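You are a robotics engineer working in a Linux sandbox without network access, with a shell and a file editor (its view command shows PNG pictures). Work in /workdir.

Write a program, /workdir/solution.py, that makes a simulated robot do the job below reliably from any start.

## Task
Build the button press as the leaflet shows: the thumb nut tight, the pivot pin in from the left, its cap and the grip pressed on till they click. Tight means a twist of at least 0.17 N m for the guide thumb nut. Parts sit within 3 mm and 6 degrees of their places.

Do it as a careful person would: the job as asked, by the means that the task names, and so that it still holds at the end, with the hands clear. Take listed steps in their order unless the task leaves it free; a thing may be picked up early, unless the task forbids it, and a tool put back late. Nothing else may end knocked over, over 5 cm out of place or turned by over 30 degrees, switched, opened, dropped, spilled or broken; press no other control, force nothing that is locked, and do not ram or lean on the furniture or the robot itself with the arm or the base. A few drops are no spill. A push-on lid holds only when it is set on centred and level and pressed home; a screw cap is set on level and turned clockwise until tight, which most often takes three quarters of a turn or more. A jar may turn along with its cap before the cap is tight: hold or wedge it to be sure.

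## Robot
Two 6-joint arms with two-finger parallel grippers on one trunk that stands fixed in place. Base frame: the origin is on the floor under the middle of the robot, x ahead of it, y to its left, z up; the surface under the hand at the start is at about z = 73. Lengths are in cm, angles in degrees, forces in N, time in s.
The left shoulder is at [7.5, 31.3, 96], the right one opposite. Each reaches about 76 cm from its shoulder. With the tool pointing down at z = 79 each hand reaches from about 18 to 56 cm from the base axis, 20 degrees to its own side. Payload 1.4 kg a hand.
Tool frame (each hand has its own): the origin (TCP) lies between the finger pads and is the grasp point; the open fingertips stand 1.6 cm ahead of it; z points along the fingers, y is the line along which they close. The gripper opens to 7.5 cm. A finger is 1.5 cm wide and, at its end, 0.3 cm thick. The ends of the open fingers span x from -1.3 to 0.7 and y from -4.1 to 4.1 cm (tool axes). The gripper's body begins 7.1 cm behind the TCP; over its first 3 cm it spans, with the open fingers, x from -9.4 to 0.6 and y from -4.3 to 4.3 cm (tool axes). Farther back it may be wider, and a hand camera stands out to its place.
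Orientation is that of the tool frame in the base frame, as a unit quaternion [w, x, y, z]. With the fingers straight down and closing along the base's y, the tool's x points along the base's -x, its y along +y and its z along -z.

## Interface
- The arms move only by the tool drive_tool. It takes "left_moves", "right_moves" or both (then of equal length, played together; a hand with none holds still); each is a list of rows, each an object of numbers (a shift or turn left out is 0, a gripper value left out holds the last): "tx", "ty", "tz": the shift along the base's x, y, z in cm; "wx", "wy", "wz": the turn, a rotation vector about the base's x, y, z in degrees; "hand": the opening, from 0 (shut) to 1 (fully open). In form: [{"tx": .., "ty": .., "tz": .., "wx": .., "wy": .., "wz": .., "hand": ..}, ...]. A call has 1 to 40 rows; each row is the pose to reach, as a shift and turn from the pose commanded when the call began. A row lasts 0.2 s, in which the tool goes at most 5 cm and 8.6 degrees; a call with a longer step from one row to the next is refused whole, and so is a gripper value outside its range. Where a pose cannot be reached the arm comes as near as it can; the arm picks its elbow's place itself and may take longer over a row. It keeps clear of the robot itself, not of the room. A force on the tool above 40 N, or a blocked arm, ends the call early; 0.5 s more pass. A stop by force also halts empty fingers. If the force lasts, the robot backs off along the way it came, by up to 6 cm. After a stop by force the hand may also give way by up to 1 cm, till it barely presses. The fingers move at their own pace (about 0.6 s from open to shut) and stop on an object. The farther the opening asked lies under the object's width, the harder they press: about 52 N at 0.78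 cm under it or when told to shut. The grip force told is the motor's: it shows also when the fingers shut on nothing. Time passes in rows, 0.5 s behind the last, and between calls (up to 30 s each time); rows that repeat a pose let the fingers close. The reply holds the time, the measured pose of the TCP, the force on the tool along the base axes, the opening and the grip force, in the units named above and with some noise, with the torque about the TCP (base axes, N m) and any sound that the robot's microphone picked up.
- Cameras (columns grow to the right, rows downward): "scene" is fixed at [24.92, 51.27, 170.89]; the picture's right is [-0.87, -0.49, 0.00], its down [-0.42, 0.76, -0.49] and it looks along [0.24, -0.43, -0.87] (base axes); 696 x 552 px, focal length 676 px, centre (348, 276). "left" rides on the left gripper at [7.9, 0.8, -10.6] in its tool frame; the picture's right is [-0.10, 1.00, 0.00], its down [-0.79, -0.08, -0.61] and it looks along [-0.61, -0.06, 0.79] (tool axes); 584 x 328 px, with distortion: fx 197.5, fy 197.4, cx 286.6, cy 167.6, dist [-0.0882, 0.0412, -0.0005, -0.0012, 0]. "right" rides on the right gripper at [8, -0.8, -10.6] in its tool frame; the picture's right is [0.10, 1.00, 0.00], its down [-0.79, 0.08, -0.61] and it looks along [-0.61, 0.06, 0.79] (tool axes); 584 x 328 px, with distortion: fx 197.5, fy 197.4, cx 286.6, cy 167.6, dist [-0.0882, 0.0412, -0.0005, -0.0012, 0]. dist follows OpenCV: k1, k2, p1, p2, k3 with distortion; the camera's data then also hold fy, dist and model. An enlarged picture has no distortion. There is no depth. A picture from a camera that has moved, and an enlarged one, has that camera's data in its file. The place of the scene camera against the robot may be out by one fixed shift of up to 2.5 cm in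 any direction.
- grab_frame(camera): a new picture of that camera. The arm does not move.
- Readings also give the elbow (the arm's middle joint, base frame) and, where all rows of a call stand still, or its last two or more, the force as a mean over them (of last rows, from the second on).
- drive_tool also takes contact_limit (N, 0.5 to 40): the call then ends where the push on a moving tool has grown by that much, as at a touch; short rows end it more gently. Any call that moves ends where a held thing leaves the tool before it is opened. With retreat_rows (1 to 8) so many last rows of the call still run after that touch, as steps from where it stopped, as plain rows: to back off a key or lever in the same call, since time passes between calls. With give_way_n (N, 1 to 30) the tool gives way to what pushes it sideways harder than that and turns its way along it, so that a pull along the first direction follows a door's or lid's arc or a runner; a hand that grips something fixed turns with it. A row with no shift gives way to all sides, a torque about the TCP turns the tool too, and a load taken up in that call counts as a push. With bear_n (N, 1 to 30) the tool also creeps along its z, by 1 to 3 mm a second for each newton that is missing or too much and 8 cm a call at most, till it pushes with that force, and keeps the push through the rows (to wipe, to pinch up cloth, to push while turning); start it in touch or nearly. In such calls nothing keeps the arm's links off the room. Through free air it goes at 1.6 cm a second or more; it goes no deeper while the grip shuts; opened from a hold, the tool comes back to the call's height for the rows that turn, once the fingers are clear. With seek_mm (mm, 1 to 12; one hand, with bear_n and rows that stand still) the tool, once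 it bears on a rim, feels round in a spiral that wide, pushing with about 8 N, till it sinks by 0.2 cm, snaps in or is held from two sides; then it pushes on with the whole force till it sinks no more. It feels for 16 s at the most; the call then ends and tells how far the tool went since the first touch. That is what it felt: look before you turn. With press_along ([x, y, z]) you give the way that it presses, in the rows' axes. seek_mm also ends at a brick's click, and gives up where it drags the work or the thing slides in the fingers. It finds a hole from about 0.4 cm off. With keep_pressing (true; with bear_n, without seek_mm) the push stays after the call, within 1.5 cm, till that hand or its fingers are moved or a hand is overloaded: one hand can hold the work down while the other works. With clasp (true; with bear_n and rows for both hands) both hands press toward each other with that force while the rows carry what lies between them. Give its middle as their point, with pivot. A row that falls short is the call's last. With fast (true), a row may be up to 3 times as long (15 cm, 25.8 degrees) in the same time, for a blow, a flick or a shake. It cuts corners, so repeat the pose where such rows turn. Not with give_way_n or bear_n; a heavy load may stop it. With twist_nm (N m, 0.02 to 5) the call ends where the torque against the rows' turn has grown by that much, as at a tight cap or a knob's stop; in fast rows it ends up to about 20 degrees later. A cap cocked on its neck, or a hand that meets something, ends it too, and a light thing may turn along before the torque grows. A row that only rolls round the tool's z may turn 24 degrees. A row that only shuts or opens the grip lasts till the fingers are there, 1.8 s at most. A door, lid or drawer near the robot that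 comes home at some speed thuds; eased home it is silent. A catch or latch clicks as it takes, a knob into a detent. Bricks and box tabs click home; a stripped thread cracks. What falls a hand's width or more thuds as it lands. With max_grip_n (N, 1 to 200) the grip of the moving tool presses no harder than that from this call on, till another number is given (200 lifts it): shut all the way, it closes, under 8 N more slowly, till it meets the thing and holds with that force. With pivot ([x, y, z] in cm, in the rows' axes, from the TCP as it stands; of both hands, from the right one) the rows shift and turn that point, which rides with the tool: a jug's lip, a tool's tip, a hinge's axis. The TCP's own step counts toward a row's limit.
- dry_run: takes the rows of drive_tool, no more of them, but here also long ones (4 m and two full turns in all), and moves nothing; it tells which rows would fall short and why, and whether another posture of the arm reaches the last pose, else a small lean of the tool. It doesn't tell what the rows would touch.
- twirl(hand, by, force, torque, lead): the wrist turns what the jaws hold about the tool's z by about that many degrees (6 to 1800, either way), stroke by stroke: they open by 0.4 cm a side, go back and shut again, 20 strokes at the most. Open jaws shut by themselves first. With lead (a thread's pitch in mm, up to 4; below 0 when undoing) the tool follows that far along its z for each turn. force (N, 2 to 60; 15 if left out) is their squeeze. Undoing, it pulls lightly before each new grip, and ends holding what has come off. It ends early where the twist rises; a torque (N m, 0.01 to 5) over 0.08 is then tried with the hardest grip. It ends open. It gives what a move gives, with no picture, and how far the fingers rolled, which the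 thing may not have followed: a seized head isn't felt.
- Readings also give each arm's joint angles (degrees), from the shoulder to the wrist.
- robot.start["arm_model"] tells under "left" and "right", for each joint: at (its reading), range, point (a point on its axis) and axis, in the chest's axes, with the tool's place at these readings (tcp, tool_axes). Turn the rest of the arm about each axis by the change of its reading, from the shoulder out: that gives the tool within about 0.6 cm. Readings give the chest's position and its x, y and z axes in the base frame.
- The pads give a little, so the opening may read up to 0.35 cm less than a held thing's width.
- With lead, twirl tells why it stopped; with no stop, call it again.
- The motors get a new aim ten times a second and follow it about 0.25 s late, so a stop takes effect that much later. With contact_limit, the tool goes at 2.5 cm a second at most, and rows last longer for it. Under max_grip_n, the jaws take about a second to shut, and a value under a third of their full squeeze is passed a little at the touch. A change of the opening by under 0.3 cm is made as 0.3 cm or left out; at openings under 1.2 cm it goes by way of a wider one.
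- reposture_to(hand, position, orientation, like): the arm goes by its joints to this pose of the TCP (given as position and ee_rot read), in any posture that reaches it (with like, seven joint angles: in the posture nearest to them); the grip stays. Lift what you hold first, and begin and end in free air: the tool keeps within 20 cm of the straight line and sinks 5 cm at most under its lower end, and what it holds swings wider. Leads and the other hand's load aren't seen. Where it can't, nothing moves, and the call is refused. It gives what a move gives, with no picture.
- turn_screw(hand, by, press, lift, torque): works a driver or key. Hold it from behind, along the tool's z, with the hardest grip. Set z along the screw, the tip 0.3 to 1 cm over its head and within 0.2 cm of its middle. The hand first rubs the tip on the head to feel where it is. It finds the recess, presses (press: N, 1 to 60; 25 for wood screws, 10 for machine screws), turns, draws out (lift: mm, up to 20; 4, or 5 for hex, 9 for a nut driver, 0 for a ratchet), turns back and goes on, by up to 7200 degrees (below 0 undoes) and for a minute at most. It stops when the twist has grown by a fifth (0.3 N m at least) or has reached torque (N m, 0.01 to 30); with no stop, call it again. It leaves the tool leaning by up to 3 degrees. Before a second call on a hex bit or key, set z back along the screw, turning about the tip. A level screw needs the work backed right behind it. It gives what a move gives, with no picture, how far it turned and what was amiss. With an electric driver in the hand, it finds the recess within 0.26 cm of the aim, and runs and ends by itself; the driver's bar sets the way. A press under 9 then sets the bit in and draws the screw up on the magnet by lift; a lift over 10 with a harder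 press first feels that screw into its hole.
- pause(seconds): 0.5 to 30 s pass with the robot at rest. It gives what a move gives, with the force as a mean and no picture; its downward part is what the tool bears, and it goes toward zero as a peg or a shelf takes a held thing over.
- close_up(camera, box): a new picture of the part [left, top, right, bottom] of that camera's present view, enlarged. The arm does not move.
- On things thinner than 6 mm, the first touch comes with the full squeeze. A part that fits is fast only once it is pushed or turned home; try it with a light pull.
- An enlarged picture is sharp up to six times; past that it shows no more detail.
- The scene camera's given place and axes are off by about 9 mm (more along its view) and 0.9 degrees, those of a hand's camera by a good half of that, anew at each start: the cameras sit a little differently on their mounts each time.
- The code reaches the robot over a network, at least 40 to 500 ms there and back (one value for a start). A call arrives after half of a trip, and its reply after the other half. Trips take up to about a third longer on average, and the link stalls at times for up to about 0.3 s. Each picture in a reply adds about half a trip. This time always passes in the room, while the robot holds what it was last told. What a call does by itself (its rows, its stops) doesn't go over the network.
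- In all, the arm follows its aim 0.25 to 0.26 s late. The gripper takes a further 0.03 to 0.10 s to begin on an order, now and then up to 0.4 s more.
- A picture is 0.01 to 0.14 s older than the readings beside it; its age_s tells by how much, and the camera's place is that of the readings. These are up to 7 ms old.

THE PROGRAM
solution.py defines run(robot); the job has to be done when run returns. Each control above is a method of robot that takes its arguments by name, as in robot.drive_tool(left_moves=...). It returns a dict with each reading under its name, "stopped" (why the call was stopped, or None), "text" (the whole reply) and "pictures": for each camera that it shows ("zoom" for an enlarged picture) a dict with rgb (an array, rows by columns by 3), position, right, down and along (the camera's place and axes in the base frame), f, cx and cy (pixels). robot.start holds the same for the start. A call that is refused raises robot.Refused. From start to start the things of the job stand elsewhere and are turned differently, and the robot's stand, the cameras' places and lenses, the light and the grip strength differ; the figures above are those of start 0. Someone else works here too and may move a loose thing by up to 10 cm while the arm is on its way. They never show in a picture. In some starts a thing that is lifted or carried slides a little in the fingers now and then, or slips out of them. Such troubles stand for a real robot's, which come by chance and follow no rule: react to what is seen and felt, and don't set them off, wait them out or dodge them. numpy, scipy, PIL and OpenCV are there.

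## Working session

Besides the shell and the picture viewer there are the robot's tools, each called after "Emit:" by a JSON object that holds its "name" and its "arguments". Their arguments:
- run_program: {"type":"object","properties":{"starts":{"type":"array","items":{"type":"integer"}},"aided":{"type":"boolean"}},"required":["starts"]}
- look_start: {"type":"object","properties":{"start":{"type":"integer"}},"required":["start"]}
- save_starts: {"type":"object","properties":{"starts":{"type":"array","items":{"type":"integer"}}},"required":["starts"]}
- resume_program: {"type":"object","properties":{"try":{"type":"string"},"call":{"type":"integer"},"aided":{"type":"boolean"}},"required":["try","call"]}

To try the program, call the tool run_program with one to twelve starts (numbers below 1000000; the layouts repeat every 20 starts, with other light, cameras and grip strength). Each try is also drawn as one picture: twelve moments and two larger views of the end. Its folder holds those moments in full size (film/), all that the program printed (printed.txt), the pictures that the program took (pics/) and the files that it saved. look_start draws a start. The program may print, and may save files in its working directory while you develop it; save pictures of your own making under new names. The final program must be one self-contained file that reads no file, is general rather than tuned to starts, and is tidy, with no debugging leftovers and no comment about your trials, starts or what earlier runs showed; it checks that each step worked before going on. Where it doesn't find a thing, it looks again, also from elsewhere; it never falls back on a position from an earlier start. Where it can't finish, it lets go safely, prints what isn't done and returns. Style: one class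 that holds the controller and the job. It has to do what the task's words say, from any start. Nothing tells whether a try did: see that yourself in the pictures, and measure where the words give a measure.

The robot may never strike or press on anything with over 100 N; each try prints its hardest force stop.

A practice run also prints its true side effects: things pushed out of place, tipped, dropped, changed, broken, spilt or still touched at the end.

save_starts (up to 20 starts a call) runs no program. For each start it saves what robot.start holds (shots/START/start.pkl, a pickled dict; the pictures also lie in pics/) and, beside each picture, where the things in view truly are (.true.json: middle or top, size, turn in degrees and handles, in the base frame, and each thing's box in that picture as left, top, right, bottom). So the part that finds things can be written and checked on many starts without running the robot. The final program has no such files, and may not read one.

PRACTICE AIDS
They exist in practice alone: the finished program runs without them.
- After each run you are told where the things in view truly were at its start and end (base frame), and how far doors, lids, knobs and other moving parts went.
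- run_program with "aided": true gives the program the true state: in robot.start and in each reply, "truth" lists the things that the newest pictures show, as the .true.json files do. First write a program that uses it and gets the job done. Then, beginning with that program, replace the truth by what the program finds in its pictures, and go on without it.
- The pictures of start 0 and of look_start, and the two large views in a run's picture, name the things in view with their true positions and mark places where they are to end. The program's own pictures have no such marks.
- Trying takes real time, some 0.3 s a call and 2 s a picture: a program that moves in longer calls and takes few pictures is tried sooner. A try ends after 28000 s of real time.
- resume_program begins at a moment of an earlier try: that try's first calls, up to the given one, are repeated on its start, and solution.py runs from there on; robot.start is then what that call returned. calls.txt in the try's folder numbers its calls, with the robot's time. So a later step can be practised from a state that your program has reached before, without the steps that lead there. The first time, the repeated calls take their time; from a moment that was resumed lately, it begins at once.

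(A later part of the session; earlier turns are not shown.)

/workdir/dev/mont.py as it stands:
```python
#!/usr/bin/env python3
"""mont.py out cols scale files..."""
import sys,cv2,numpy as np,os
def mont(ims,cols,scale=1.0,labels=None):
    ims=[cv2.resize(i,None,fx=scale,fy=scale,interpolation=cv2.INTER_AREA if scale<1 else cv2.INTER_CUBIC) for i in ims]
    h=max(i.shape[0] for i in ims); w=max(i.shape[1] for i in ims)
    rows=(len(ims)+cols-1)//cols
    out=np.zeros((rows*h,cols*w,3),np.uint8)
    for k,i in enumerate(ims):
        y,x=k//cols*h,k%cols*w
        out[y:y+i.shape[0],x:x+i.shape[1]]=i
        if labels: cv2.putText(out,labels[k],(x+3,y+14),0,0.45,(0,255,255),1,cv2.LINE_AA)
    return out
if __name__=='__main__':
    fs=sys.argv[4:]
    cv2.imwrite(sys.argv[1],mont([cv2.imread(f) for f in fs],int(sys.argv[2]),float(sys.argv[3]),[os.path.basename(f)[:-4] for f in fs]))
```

View /tmp/a.png

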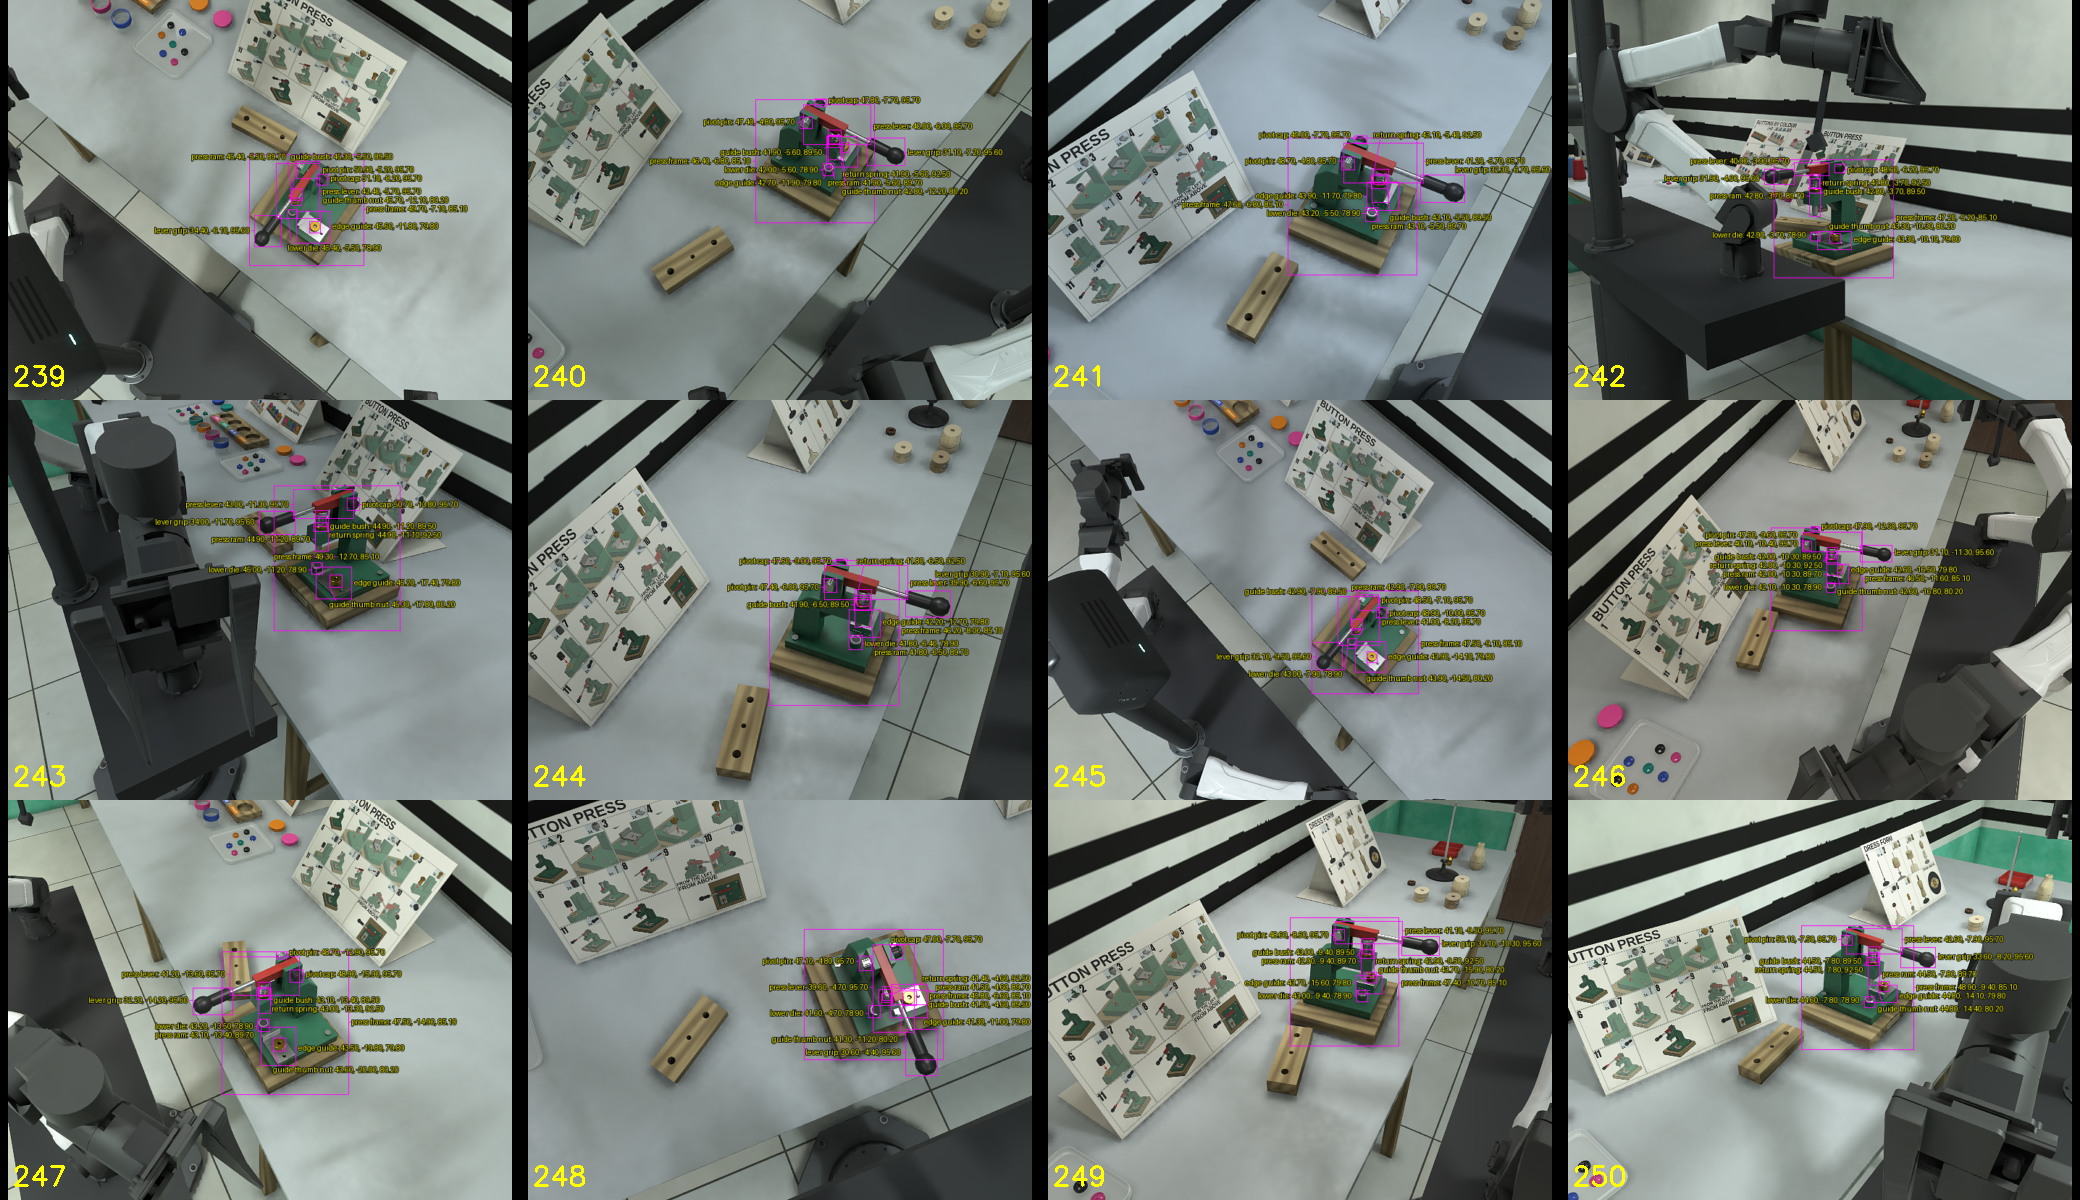

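```bash
cd /workdir/runs/065_start248; ls pics | sed -n '1,8p'; ls pics | grep png | wc -l; cat pics/$(ls pics | grep json | sed -n 500p) | cut -c1-400; cat printed.txt; awk '$2>1300 && $2<2120' calls.txt | awk '{printf "%s:%s:%s ",$1,int($2),substr($4,1,1)}' | fold -w 230 | head -40
```

```text
000_left.json
000_left.png
000_right.json
000_right.png
000_scene.json
000_scene.png
004_zoom.json
004_zoom.png
776
{"position": [37.64, -28.76, 94.95], "right": [-0.9791, 0.0809, -0.1869], "down": [-0.1907, -0.0423, 0.9807], "along": [0.0715, 0.9958, 0.0569], "f": 535.5, "cx": 294.2, "cy": 306.7, "age_s": 0.028}
Trying again, as the lever does not sit well
Trying again, as the pin sticks
Trying again, as there was no way to take the pin
Trying again, as there was no way to take the pin
Trying again, as the grip is not fast
The press is built.
684:1300:d 685:1301:d 686:1302:d 687:1303:d 688:1304:d 689:1306:d 690:1306:c 691:1306:c 692:1307:c 693:1307:c 694:1309:d 695:1310:d 696:1311:d 697:1317:d 698:1321:d 699:1321:c 700:1322:c 701:1328:d 702:1332:d 703:1333:c 704:1334:c
 705:1338:d 706:1339:c 707:1341:c 708:1341:c 709:1342:c 710:1342:c 711:1343:c 712:1348:d 713:1348:c 714:1349:c 715:1354:d 716:1354:c 717:1356:c 718:1357:c 719:1357:c 720:1358:c 721:1358:c 722:1363:d 723:1363:c 724:1364:d 725:1365:
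c 726:1366:d 727:1367:d 728:1368:d 729:1369:d 730:1371:d 731:1372:c 732:1384:d 733:1386:d 734:1390:d 735:1390:c 736:1391:c 737:1391:c 738:1392:c 739:1393:d 740:1394:d 741:1394:c 742:1395:c 743:1395:c 744:1395:c 745:1397:d 746:1397
:d 747:1398:d 748:1399:d 749:1400:d 750:1401:c 751:1401:c 752:1401:c 753:1402:c 754:1411:d 755:1414:d 756:1416:d 757:1417:d 758:1421:d 759:1422:d 760:1426:d 761:1427:d 762:1431:d 763:1432:d 764:1434:d 765:1439:d 766:1455:d 767:146
4:d 768:1464:c 769:1466:d 770:1467:d 771:1468:d 772:1470:d 773:1477:d 774:1477:c 775:1479:c 776:1479:c 777:1480:c 778:1480:c 779:1481:c 780:1481:c 781:1481:c 782:1482:c 783:1483:c 784:1484:c 785:1485:c 786:1486:c 787:1487:c 788:14
88:c 789:1489:c 790:1490:c 791:1491:c 792:1491:c 793:1492:c 794:1493:c 795:1494:c 796:1495:c 797:1496:c 798:1497:c 799:1499:c 800:1500:c 801:1500:c 802:1501:c 803:1502:c 804:1503:c 805:1504:c 806:1510:d 807:1510:c 808:1511:c 809:1
511:c 810:1511:c 811:1512:c 812:1513:c 813:1514:c 814:1515:c 815:1515:c 816:1516:c 817:1517:c 818:1518:c 819:1519:c 820:1520:c 821:1521:c 822:1522:c 823:1523:c 824:1523:c 825:1524:c 826:1531:d 827:1531:c 828:1531:c 829:1533:c 830:
1533:c 831:1534:c 832:1535:c 833:1536:c 834:1536:c 835:1537:c 836:1538:c 837:1539:c 838:1540:c 839:1541:c 840:1542:c 841:1543:c 842:1544:c 843:1545:c 844:1546:c 845:1546:c 846:1547:c 847:1549:c 848:1550:c 849:1551:c 850:1559:d 851
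:1563:d 852:1564:c 853:1564:c 854:1564:c 855:1565:c 856:1565:c 857:1566:c 858:1568:c 859:1569:c 860:1569:c 861:1570:c 862:1571:c 863:1572:c 864:1573:c 865:1574:c 866:1575:c 867:1575:c 868:1577:c 869:1578:c 870:1579:c 871:1580:c 87
2:1580:c 873:1581:c 874:1587:d 875:1594:d 876:1594:c 877:1595:c 878:1596:c 879:1597:c 880:1598:c 881:1599:c 882:1600:c 883:1601:c 884:1602:c 885:1603:c 886:1604:c 887:1604:c 888:1605:c 889:1606:c 890:1607:c 891:1608:c 892:1609:c 8
93:1609:c 894:1611:c 895:1611:c 896:1612:c 897:1612:c 898:1620:d 899:1620:c 900:1621:c 901:1621:c 902:1621:c 903:1622:c 904:1623:c 905:1624:c 906:1625:c 907:1626:c 908:1627:c 909:1629:c 910:1630:c 911:1631:c 912:1632:c 913:1633:c 
914:1636:d 915:1637:c 916:1642:d 917:1642:c 918:1643:c 919:1648:d 920:1653:d 921:1653:c 922:1654:c 923:1659:d 924:1659:c 925:1661:c 926:1662:c 927:1662:c 928:1663:c 929:1663:c 930:1669:d 931:1669:c 932:1670:c 933:1676:d 934:1680:d
 935:1680:c 936:1681:c 937:1684:d 938:1685:c 939:1687:d 940:1688:d 941:1689:d 942:1690:d 943:1692:d 944:1695:d 945:1701:d 946:1701:c 947:1702:c 948:1702:c 949:1703:c 950:1704:d 951:1705:d 952:1706:d 953:1707:d 954:1707:c 955:1708:
c 956:1708:c 957:1709:c 958:1710:d 959:1711:d 960:1712:d 961:1713:d 962:1715:d 963:1718:d 964:1720:d 965:1720:c 966:1721:c 967:1721:c 968:1722:c 969:1723:d 970:1724:d 971:1725:d 972:1726:d 973:1727:d 974:1727:c 975:1727:c 976:1728
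:c 977:1728:c 978:1729:d 979:1730:d 980:1731:d 981:1732:d 982:1734:d 983:1735:d 984:1735:c 985:1736:c 986:1736:c 987:1737:c 988:1738:d 989:1739:d 990:1740:d 991:1741:d 992:1742:d 993:1743:c 994:1743:c 995:1743:c 996:1744:c 997:174
5:d 998:1746:d 999:1748:d 1000:1754:d 1001:1756:d 1002:1756:c 1003:1757:c 1004:1762:d 1005:1762:c 1006:1764:c 1007:1765:c 1008:1765:c 1009:1766:c 1010:1766:c 1011:1771:d 1012:1771:c 1013:1772:c 1014:1782:d 1015:1787:d 1016:1787:c 
1017:1789:d 1018:1791:d 1019:1797:d 1020:1799:d 1021:1803:d 1022:1803:c 1023:1805:c 1024:1805:c 1025:1806:c 1026:1806:c 1027:1806:c 1028:1807:c 1029:1807:c 1030:1808:c 1031:1808:c 1032:1810:c 1033:1811:c 1034:1812:c 1035:1813:c 10
36:1814:c 1037:1815:c 1038:1815:c 1039:1816:c 1040:1817:c 1041:1818:c 1042:1819:c 1043:1820:c 1044:1821:c 1045:1821:c 1046:1823:c 1047:1823:c 1048:1824:c 1049:1825:c 1050:1827:c 1051:1828:c 1052:1828:c 1053:1830:c 1054:1836:d 1055
:1836:c 1056:1836:c 1057:1837:c 1058:1837:c 1059:1838:c 1060:1839:c 1061:1840:c 1062:1841:c 1063:1842:c 1064:1843:c 1065:1845:c 1066:1845:c 1067:1846:c 1068:1847:c 1069:1848:c 1070:1848:c 1071:1850:c 1072:1851:c 1073:1852:c 1074:1
853:c 1075:1853:c 1076:1854:c 1077:1855:c 1078:1856:c 1079:1856:c 1080:1857:c 1081:1858:c 1082:1862:d 1083:1862:c 1084:1867:d 1085:1867:c 1086:1868:c 1087:1878:d 1088:1878:c 1089:1879:d 1090:1882:d 1091:1887:d 1092:1889:d 1093:189
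4:d 1094:1894:c 1095:1896:c 1096:1896:c 1097:1897:c 1098:1897:c 1099:1898:c 1100:1898:c 1101:1899:c 1102:1899:c 1103:1900:c 1104:1901:c 1105:1902:c 1106:1903:c 1107:1904:c 1108:1905:c 1109:1906:c 1110:1906:c 1111:1907:c 1112:1908:
c 1113:1909:c 1114:1910:c 1115:1911:c 1116:1912:c 1117:1913:c 1118:1914:c 1119:1915:c 1120:1916:c 1121:1917:c 1122:1918:c 1123:1919:c 1124:1920:c 1125:1922:c 1126:1927:d 1127:1927:c 1128:1932:d 1129:1932:c 1130:1933:c 1131:1937:d 
1132:1937:c 1133:1939:d 1134:1939:c 1135:1941:d 1136:1942:d 1137:1944:d 1138:1944:c 1139:1957:d 1140:1958:d 1141:1958:c 1142:1961:d 1143:1962:d 1144:1963:d 1145:1965:d 1146:1966:d 1147:1969:d 1148:1969:c 1149:1971:d 1150:1971:c 11
51:1973:d 1152:1973:d 1153:1974:d 1154:1976:d 1155:1978:d 1156:1978:c 1157:1992:d 1158:2001:d 1159:2003:d 1160:2008:d 1161:2008:c 1162:2008:c 1163:2009:c 1164:2009:c 1165:2011:d 1166:2011:d 1167:2012:d 1168:2013:d 1169:2013:c 1170
:2014:c 1171:2014:c 1172:2015:c 1173:2016:d 1174:2017:d 1175:2018:d 1176:2019:d 1177:2027:d 1178:2029:d 1179:2030:d 1180:2032:d 1181:2033:d 1182:2034:c 1183:2034:c 1184:2034:c 1185:2035:c 1186:2037:c 1187:2038:d 1188:2039:d 1189:2
040:d 1190:2046:d 1191:2048:d 1192:2049:c 1193:2050:c 1194:2055:d 1195:2055:c 1196:2057:c 1197:2057:c 1198:2058:c 1199:2058:c 1200:2064:d 1201:2064:c 1202:2066:d 1203:2067:d 1204:2067:c 1205:2068:d 1206:2069:d 1207:2071:d 1208:207
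1:c 1209:2084:d 1210:2087:d 1211:2092:d 1212:2092:c 1213:2093:c 1214:2093:c 1215:2093:c 1216:2095:d 1217:2096:d 1218:2096:c 1219:2096:c 1220:2097:c 1221:2097:c 1222:2103:d 1223:2104:c 1224:2106:d 1225:2106:d 1226:2107:d 1227:2108:
d 1228:2109:d 1229:2110:d 1230:2111:d 1231:2113:d 1232:2113:c 1233:2113:c 1234:2114:c 1235:2114:c 1236:2115:d 1237:2116:d 
```

```bash
cd /workdir/dev; python - <<'E'
import cv2,os
from mont import mont
d='/workdir/runs/065_start248/pics/'
ids=[i for i in (700,703,704,723,731,735,737,741,743,750,751,752,753,768,774,775,776,915,917,921,922,935,1002,1005) if os.path.exists(d+f'{i:03d}_zoom.png')]
ims=[cv2.imread(d+f'{i:03d}_zoom.png') for i in ids]
ims=[cv2.resize(im,(584,328)) if im.shape[1]==584 else cv2.copyMakeBorder(cv2.resize(im,(414,328)),0,0,0,170,0) for im in ims]
cv2.imwrite('/tmp/a.png',mont(ims,4,.85,[str(i) for i in ids]))
E
```

```text
(no output)
```

View /tmp/a.png

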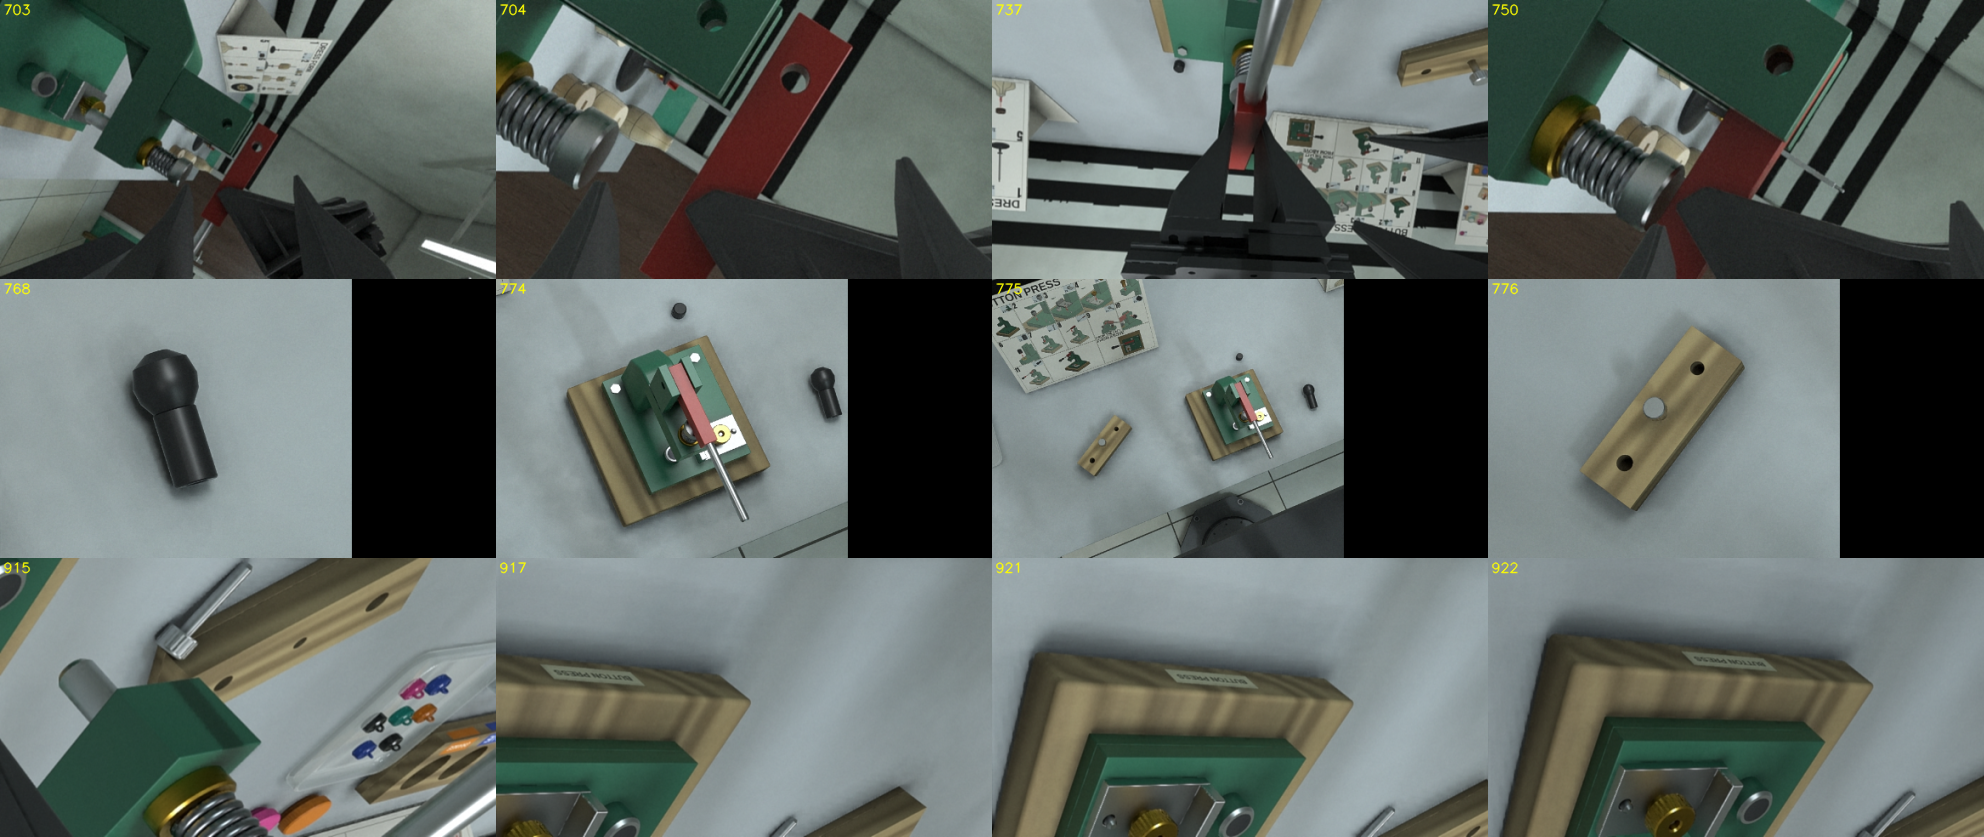

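```bash
cd /workdir/dev; python - <<'E'
import cv2,os,glob
from mont import mont
d='/workdir/runs/065_start248/pics/'
ids=sorted(int(os.path.basename(f).split('_')[0]) for f in glob.glob(d+'*_zoom.png'))
ids=[i for i in ids if 777<=i<=914];print(ids)
ids=ids[::max(1,len(ids)//24)][:28]
ims=[cv2.imread(d+f'{i:03d}_zoom.png') for i in ids]
ims=[cv2.resize(im,(584,328)) if im.shape[1]==584 else cv2.copyMakeBorder(cv2.resize(im,(414,328)),0,0,0,170,0) for im in ims]
cv2.imwrite('/tmp/a.png',mont(ims,5,.68,[str(i) for i in ids]))
E
```

```text
[777, 778, 779, 781, 783, 789, 793, 794, 796, 797, 800, 801, 802, 803, 809, 810, 811, 812, 827, 834, 835, 836, 837, 838, 839, 840, 841, 842, 843, 844, 845, 846, 847, 848, 849, 850, 851, 852, 853, 854, 855, 856, 857, 858, 859, 860, 861, 862, 863, 864, 865, 867, 868, 869, 870, 871, 872, 873, 874, 875, 876, 877, 878, 879, 880, 881, 882, 883, 884, 885, 887, 888, 889, 890, 891, 892, 893, 894, 895, 896, 897, 898, 899, 900, 901, 902, 904, 905, 906, 907, 908, 909, 910, 913, 914]
```

View /tmp/a.png

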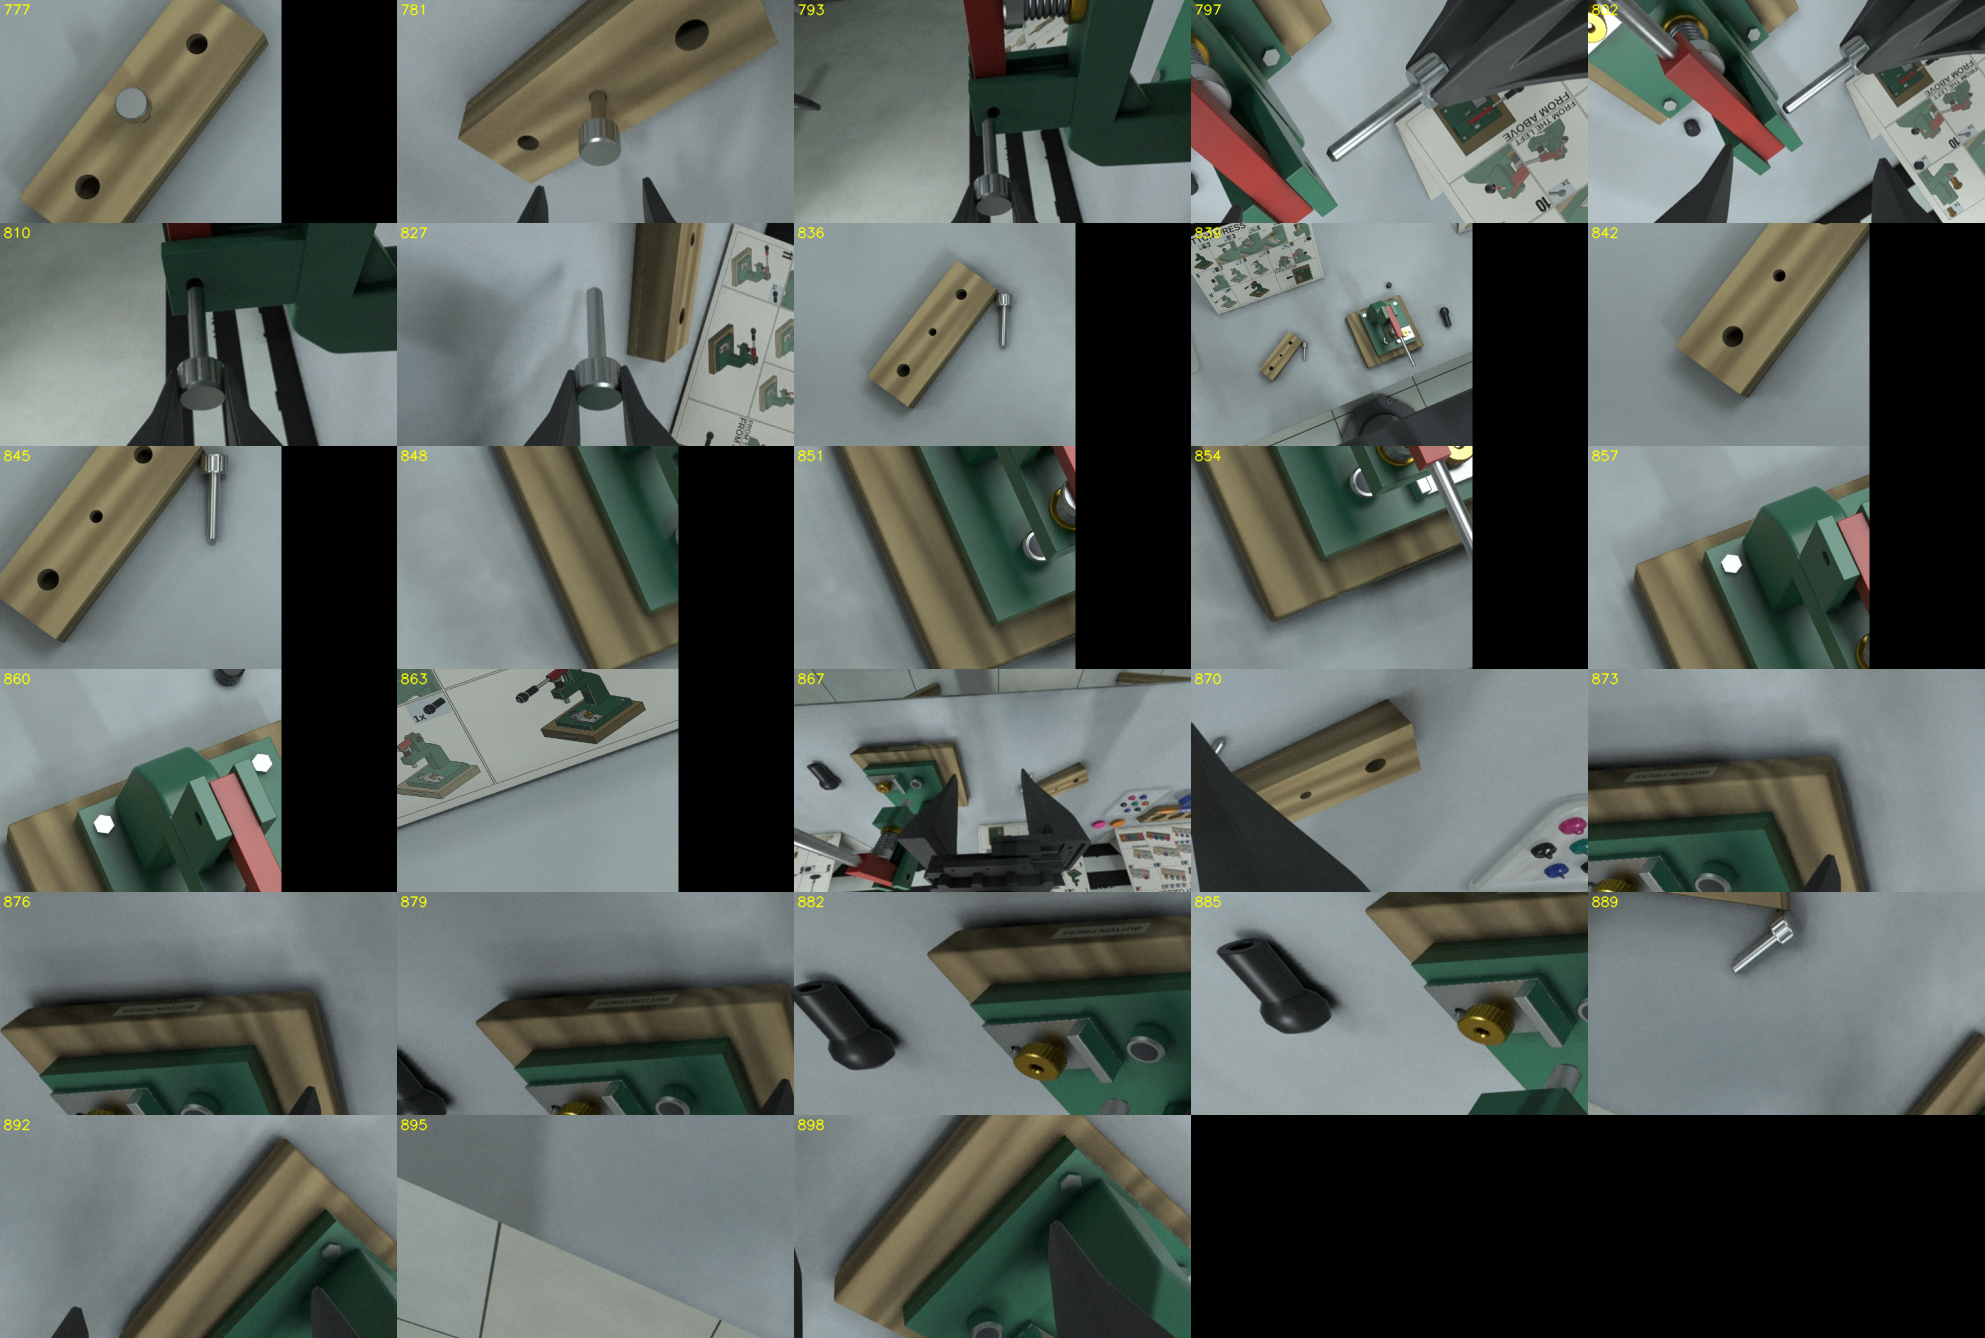

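```bash
cd /workdir; cmp solution.py /tmp/solution_065.py && echo unchanged; ls runs | grep -E "start(25[1-9]|26[0-2])$"
```

```text
unchanged
```

Emit:
{"name": "run_program", "arguments": {"starts": [251,252,253,254,255,256,257,258], "aided": false}}

```text
start 251: the program ran to its end; ended at 1978 s after 1197 calls; force stops 0; side effects: none; picture: runs/066_start251/film.png
truly, at the start (base frame, cm): press frame middle [65.4, -14.0, 85.1], turned -92.0 degrees; lower die middle [55.7, 18.9, 76.4], turned -104.0 degrees; guide bush middle [38.1, 18.3, 74.8], turned -114.0 degrees; return spring middle [42.3, -9.7, 74.2], turned -27.0 degrees; press ram middle [62.5, 28.8, 78.0], turned -42.0 degrees; press lever middle [32.5, -24.1, 74.0], turned -6.0 degrees; pivot pin middle [57.1, 24.2, 77.0], turned -104.0 degrees; edge guide middle [53.4, 7.2, 74.1], turned -171.0 degrees; pivot cap middle [37.0, -14.0, 73.8], turned 0.0 degrees; lever grip middle [59.0, -41.0, 74.4], turned 118.0 degrees; guide thumb nut middle [48.3, -20.8, 73.9], turned -177.0 degrees; pink coat button middle [61.2, 58.2, 74.2], turned 146.0 degrees
truly, at the end (base frame, cm): press frame middle [48.0, -10.8, 85.1], turned -83.0 degrees; lower die middle [43.6, -9.6, 78.9], turned -148.0 degrees; guide bush middle [43.6, -9.6, 89.5], turned -147.0 degrees; return spring middle [43.5, -9.5, 92.5], turned 128.0 degrees; press ram middle [43.5, -9.6, 89.7], turned -90.0 degrees; press lever middle [41.6, -9.9, 95.7], turned -82.0 degrees; pivot pin middle [49.1, -8.8, 95.7], turned -173.0 degrees; edge guide middle [44.5, -15.9, 79.8], turned -84.0 degrees; pivot cap middle [49.5, -11.7, 95.7], turned -173.0 degrees; lever grip middle [32.7, -11.1, 95.6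], turned -83.0 degrees; guide thumb nut middle [44.4, -16.2, 80.2], turned 176.0 degrees
Trying again, as the lever does not sit well
Trying again, as the pin slipped out of the left hand
Trying again, as the cap or its place is not seen
The press is built.

start 252: the program ran to its end; ended at 1599 s after 913 calls; force stops 0; side effects: none; picture: runs/066_start252/film.png
truly, at the start (base frame, cm): press frame middle [54.0, -9.7, 85.1], turned -91.0 degrees; lower die middle [47.6, 16.0, 76.4], turned -117.0 degrees; guide bush middle [38.1, 2.4, 74.8], turned 161.0 degrees; return spring middle [53.1, 6.9, 74.2], turned -116.0 degrees; press ram middle [59.6, 26.8, 78.0], turned 88.0 degrees; press lever middle [41.1, -35.8, 74.0], turned -2.0 degrees; pivot pin middle [50.1, 20.9, 77.0], turned -117.0 degrees; edge guide middle [59.1, -28.4, 74.1], turned 142.0 degrees; pivot cap middle [42.8, -23.5, 73.8], turned -103.0 degrees; lever grip middle [51.7, -53.9, 74.4], turned -112.0 degrees; guide thumb nut middle [58.4, -36.2, 73.9], turned -70.0 degrees; die block middle [50.1, 20.9, 74.6], turned -117.0 degrees; pink coat button middle [61.2, 53.2, 74.2], turned 146.0 degrees; torn waist middle [39.0, -81.0, 74.7], turned -90.0 degrees; blue coat button middle [61.3, 57.5, 74.2], turned -82.0 degrees
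truly, at the end (base frame, cm): press frame middle [46.2, -9.2, 85.1], turned -82.0 degrees; lower die middle [41.8, -8.0, 78.9], turned -139.0 degrees; guide bush middle [41.7, -8.0, 89.5], turned -73.0 degrees; return spring middle [41.7, -7.9, 92.5], turned -114.0 degrees; press ram middle [41.7, -8.0, 89.7], turned 45.0 degrees; press lever middle [39.8, -8.4, 95.7], turned -82.0 degrees; pivot pin middle [47.2, -7.2, 95.7], turned -172.0 degrees; edge guide middle [42.6, -14.3, 79.8], turned -82.0 degrees; pivot cap middle [47.6, -10.1, 95.7], turned -172.0 degrees; lever grip middle [30.9, -9.6, 95.6], turned -83.0 degrees; guide thumb nut middle [42.6, -14.5, 80.2], turned -15.0 degrees
The press is built.

start 253: the program ran to its end; ended at 2006 s after 1121 calls; force stops 0; side effects: none; picture: runs/066_start253/film.png
truly, at the start (base frame, cm): press frame middle [66.9, -31.0, 85.1], turned -81.0 degrees; lower die middle [51.6, 8.4, 76.4], turned -67.0 degrees; guide bush middle [36.2, 33.5, 74.8], turned -135.0 degrees; return spring middle [37.9, 28.0, 74.2], turned -30.0 degrees; press ram middle [44.1, 28.5, 78.0], turned 171.0 degrees; press lever middle [38.0, -26.7, 74.0], turned -1.0 degrees; pivot pin middle [49.5, 13.5, 77.0], turned -67.0 degrees; edge guide middle [38.3, -5.3, 74.1], turned -66.0 degrees; pivot cap middle [43.6, -33.0, 73.8], turned 122.0 degrees; lever grip middle [44.2, -42.3, 74.4], turned 168.0 degrees; guide thumb nut middle [29.7, -38.6, 73.9], turned 57.0 degrees; pink coat button middle [56.2, 53.2, 74.2], turned 146.0 degrees; blue coat button middle [56.3, 57.5, 74.2], turned -82.0 degrees; black coat button middle [60.5, 53.1, 74.2], turned 12.0 degrees; die block middle [49.5,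 13.5, 74.6], turned -67.0 degrees; teal coat button middle [60.3, 57.4, 74.2], turned -28.0 degrees
truly, at the end (base frame, cm): press frame middle [48.1, -10.5, 85.1], turned -84.0 degrees; lower die middle [43.7, -9.3, 78.9], turned -111.0 degrees; guide bush middle [43.7, -9.2, 89.5], turned -168.0 degrees; return spring middle [43.6, -9.2, 92.5], turned -59.0 degrees; press ram middle [43.7, -9.2, 89.7], turned 120.0 degrees; press lever middle [41.8, -9.5, 95.7], turned -83.0 degrees; pivot pin middle [49.2, -8.5, 95.7], turned 6.0 degrees; edge guide middle [44.4, -15.5, 79.8], turned -84.0 degrees; pivot cap middle [49.6, -11.4, 95.7], turned -174.0 degrees; lever grip middle [32.8, -10.5, 95.6], turned 109.0 degrees; guide thumb nut middle [44.4, -15.8, 80.2], turned 96.0 degrees
The press is built.

start 254: the program ran to its end; ended at 1788 s after 1006 calls; force stops 0; side effects: none; picture: runs/066_start254/film.png
truly, at the start (base frame, cm): press frame middle [39.9, -15.8, 85.1], turned 90.0 degrees; lower die middle [56.9, 1.6, 76.4], turned -69.0 degrees; guide bush middle [30.8, 3.9, 74.8], turned 50.0 degrees; return spring middle [58.7, -20.1, 74.2], turned -87.0 degrees; press ram middle [46.0, 15.4, 78.0], turned 76.0 degrees; press lever middle [32.2, -38.7, 74.0], turned -23.0 degrees; pivot pin middle [54.9, 6.8, 77.0], turned -69.0 degrees; edge guide middle [42.8, -52.5, 74.1], turned 37.0 degrees; pivot cap middle [44.7, -32.0, 73.8], turned 20.0 degrees; lever grip middle [58.6, -60.3, 74.4], turned 104.0 degrees; guide thumb nut middle [61.8, -33.5, 73.9], turned 48.0 degrees; die block middle [54.9, 6.8, 74.6], turned -69.0 degrees
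truly, at the end (base frame, cm): press frame middle [45.8, -14.9, 85.1], turned -85.0 degrees; lower die middle [41.4, -13.5, 78.9], turned 64.0 degrees; guide bush middle [41.3, -13.6, 89.5], turned -6.0 degrees; return spring middle [41.2, -13.6, 92.5], turned -92.0 degrees; press ram middle [41.3, -13.6, 89.7], turned 54.0 degrees; press lever middle [39.4, -13.7, 95.7], turned -85.0 degrees; pivot pin middle [46.9, -12.9, 95.7], turned 5.0 degrees; edge guide middle [41.9, -19.9, 79.8], turned -84.0 degrees; pivot cap middle [47.2, -15.8, 95.7], turned -175.0 degrees; lever grip middle [30.4, -14.5, 95.6], turned 95.0 degrees; guide thumb nut middle [42.0, -20.1, 80.2], turned 106.0 degrees
The press is built.

start 255: the program ran to its end; ended at 1851 s after 880 calls; force stops 0; side effects: none; picture: runs/066_start255/film.png
truly, at the start (base frame, cm): press frame middle [52.6, -16.3, 85.1], turned -79.0 degrees; lower die middle [45.0, 1.7, 76.4], turned -114.0 degrees; guide bush middle [45.9, 20.4, 74.8], turned -98.0 degrees; return spring middle [60.1, 26.6, 74.2], turned 177.0 degrees; press ram middle [58.4, 13.9, 78.0], turned -147.0 degrees; press lever middle [34.6, -44.0, 74.0], turned 17.0 degrees; pivot pin middle [47.3, 6.7, 77.0], turned -114.0 degrees; edge guide middle [44.2, -37.2, 74.1], turned 140.0 degrees; pivot cap middle [66.5, -33.7, 73.8], turned 165.0 degrees; lever grip middle [58.5, -42.4, 74.4], turned 90.0 degrees; guide thumb nut middle [53.4, -33.8, 73.9], turned 26.0 degrees; pink coat button middle [61.2, 43.2, 74.2], turned 146.0 degrees; blue coat button middle [61.3, 47.5, 74.2], turned -82.0 degrees; black coat button middle [65.5, 43.1, 74.2], turned 12.0 degrees; teal coat button middle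 [65.3, 47.4, 74.2], turned -28.0 degrees
truly, at the end (base frame, cm): press frame middle [47.2, -15.0, 85.1], turned -87.0 degrees; lower die middle [42.8, -13.5, 78.9], turned 10.0 degrees; guide bush middle [42.8, -13.4, 89.5], turned -126.0 degrees; press ram middle [42.8, -13.4, 89.7], turned -178.0 degrees; press lever middle [40.8, -13.6, 95.7], turned -87.0 degrees; pivot pin middle [48.4, -13.0, 95.7], turned 3.0 degrees; edge guide middle [43.1, -19.7, 79.8], turned -87.0 degrees; pivot cap middle [48.5, -16.0, 95.7], turned -177.0 degrees; lever grip middle [31.9, -14.1, 95.6], turned -97.0 degrees; guide thumb nut middle [43.2, -20.0, 80.2], turned 53.0 degrees
The press is built.

start 256: the program ran to its end; ended at 1829 s after 914 calls; force stops 0; side effects: none; picture: runs/066_start256/film.png
truly, at the start (base frame, cm): press frame middle [55.1, -12.9, 85.1], turned -2.0 degrees; lower die middle [51.3, 4.0, 76.4], turned -94.0 degrees; guide bush middle [50.9, 24.2, 74.8], turned 82.0 degrees; return spring middle [36.5, 13.7, 74.2], turned -118.0 degrees; press ram middle [38.2, 28.6, 78.0], turned -142.0 degrees; press lever middle [34.6, -31.0, 74.0], turned -6.0 degrees; pivot pin middle [51.8, 9.5, 77.0], turned -94.0 degrees; edge guide middle [27.6, -13.2, 74.1], turned 139.0 degrees; pivot cap middle [37.8, -13.0, 73.8], turned 56.0 degrees; lever grip middle [30.7, -46.8, 74.4], turned 118.0 degrees; guide thumb nut middle [47.7, -42.8, 73.9], turned 169.0 degrees; die block middle [51.8, 9.5, 74.6], turned -94.0 degrees; leaflet middle [71.0, 21.1, 86.3], turned -86.0 degrees
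truly, at the end (base frame, cm): press frame middle [47.3, -12.9, 85.1], turned -87.0 degrees; lower die middle [42.9, -11.4, 78.9], turned 29.0 degrees; guide bush middle [42.9, -11.4, 89.5], turned 48.0 degrees; return spring middle [42.8, -11.3, 92.5], turned -159.0 degrees; press ram middle [42.8, -11.4, 89.7], turned -167.0 degrees; press lever middle [40.9, -11.5, 95.7], turned -87.0 degrees; pivot pin middle [48.5, -11.0, 95.7], turned 3.0 degrees; edge guide middle [43.2, -17.7, 79.8], turned -87.0 degrees; pivot cap middle [48.6, -13.9, 95.7], turned 3.0 degrees; lever grip middle [31.9, -12.1, 95.6], turned -87.0 degrees; guide thumb nut middle [43.3, -18.0, 80.2], turned 55.0 degrees
The press is built.

start 257: the program ran to its end; ended at 1941 s after 1015 calls; force stops 0; side effects: none; picture: runs/066_start257/film.png
truly, at the start (base frame, cm): press frame middle [46.9, -14.5, 85.1], turned 179.0 degrees; lower die middle [50.1, 7.4, 76.4], turned -98.0 degrees; guide bush middle [29.4, -17.5, 74.8], turned -23.0 degrees; return spring middle [58.7, -0.2, 74.2], turned -152.0 degrees; press ram middle [43.1, 24.6, 78.0], turned 123.0 degrees; press lever middle [30.1, -39.1, 74.0], turned -28.0 degrees; pivot pin middle [50.9, 12.9, 77.0], turned -98.0 degrees; edge guide middle [42.3, -54.4, 74.1], turned -64.0 degrees; pivot cap middle [32.9, -23.1, 73.8], turned 143.0 degrees; lever grip middle [53.5, -41.7, 74.4], turned 109.0 degrees; guide thumb nut middle [45.8, -47.0, 73.9], turned -127.0 degrees; pink coat button middle [56.2, 48.2, 74.2], turned 146.0 degrees; blue coat button middle [56.3, 52.5, 74.2], turned -82.0 degrees; black coat button middle [60.5, 48.1, 74.2], turned 12.0 degrees; teal coat button middle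 [60.3, 52.4, 74.2], turned -28.0 degrees; die block middle [50.9, 12.9, 74.6], turned -98.0 degrees
truly, at the end (base frame, cm): press frame middle [48.2, -10.2, 85.1], turned -92.0 degrees; lower die middle [44.0, -8.3, 78.9], turned 10.0 degrees; guide bush middle [44.0, -8.2, 89.5], turned -75.0 degrees; return spring middle [43.9, -8.1, 92.5], turned 170.0 degrees; press ram middle [43.9, -8.2, 89.7], turned 81.0 degrees; press lever middle [42.0, -8.2, 95.7], turned -92.0 degrees; pivot pin middle [49.6, -8.4, 95.7], turned -1.0 degrees; edge guide middle [43.8, -14.6, 79.8], turned -92.0 degrees; pivot cap middle [49.5, -11.3, 95.7], turned -2.0 degrees; lever grip middle [33.0, -7.8, 95.6], turned -93.0 degrees; guide thumb nut middle [43.8, -14.9, 80.2], turned -89.0 degrees
The press is built.

start 258: the program ran to its end; ended at 1992 s after 973 calls; force stops 0; side effects: none; picture: runs/066_start258/film.png
truly, at the start (base frame, cm): press frame middle [53.6, -2.4, 85.1], turned -102.0 degrees; lower die middle [49.3, 17.4, 76.4], turned -82.0 degrees; guide bush middle [36.8, 33.0, 74.8], turned 23.0 degrees; return spring middle [46.7, 36.9, 74.2], turned -70.0 degrees; press ram middle [51.6, 29.2, 78.0], turned -165.0 degrees; press lever middle [39.0, -27.8, 74.0], turned 2.0 degrees; pivot pin middle [48.6, 22.8, 77.0], turned -82.0 degrees; edge guide middle [60.3, -23.8, 74.1], turned -103.0 degrees; pivot cap middle [44.7, -29.8, 73.8], turned 30.0 degrees; lever grip middle [51.6, -43.5, 74.4], turned 59.0 degrees; guide thumb nut middle [32.1, -35.0, 73.9], turned -27.0 degrees; torn waist middle [39.0, -76.0, 74.7], turned -90.0 degrees; die block middle [48.6, 22.8, 74.6], turned -82.0 degrees
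truly, at the end (base frame, cm): press frame middle [46.4, -6.5, 85.1], turned -85.0 degrees; lower die middle [42.1, -5.1, 78.9], turned -102.0 degrees; guide bush middle [42.0, -5.1, 89.5], turned 20.0 degrees; return spring middle [42.0, -5.1, 92.5], turned -88.0 degrees; press ram middle [42.0, -5.1, 89.7], turned 155.0 degrees; press lever middle [39.9, -5.4, 95.7], turned -84.0 degrees; pivot pin middle [47.5, -4.5, 95.7], turned 5.0 degrees; edge guide middle [42.6, -11.4, 79.8], turned -85.0 degrees; pivot cap middle [47.7, -7.5, 95.7], turned 5.0 degrees; lever grip middle [30.9, -6.3, 95.6], turned -85.0 degrees; guide thumb nut middle [42.6, -11.7, 80.2], turned 15.0 degrees
Trying again, as the right camera does not see the frame
The press is built.
```

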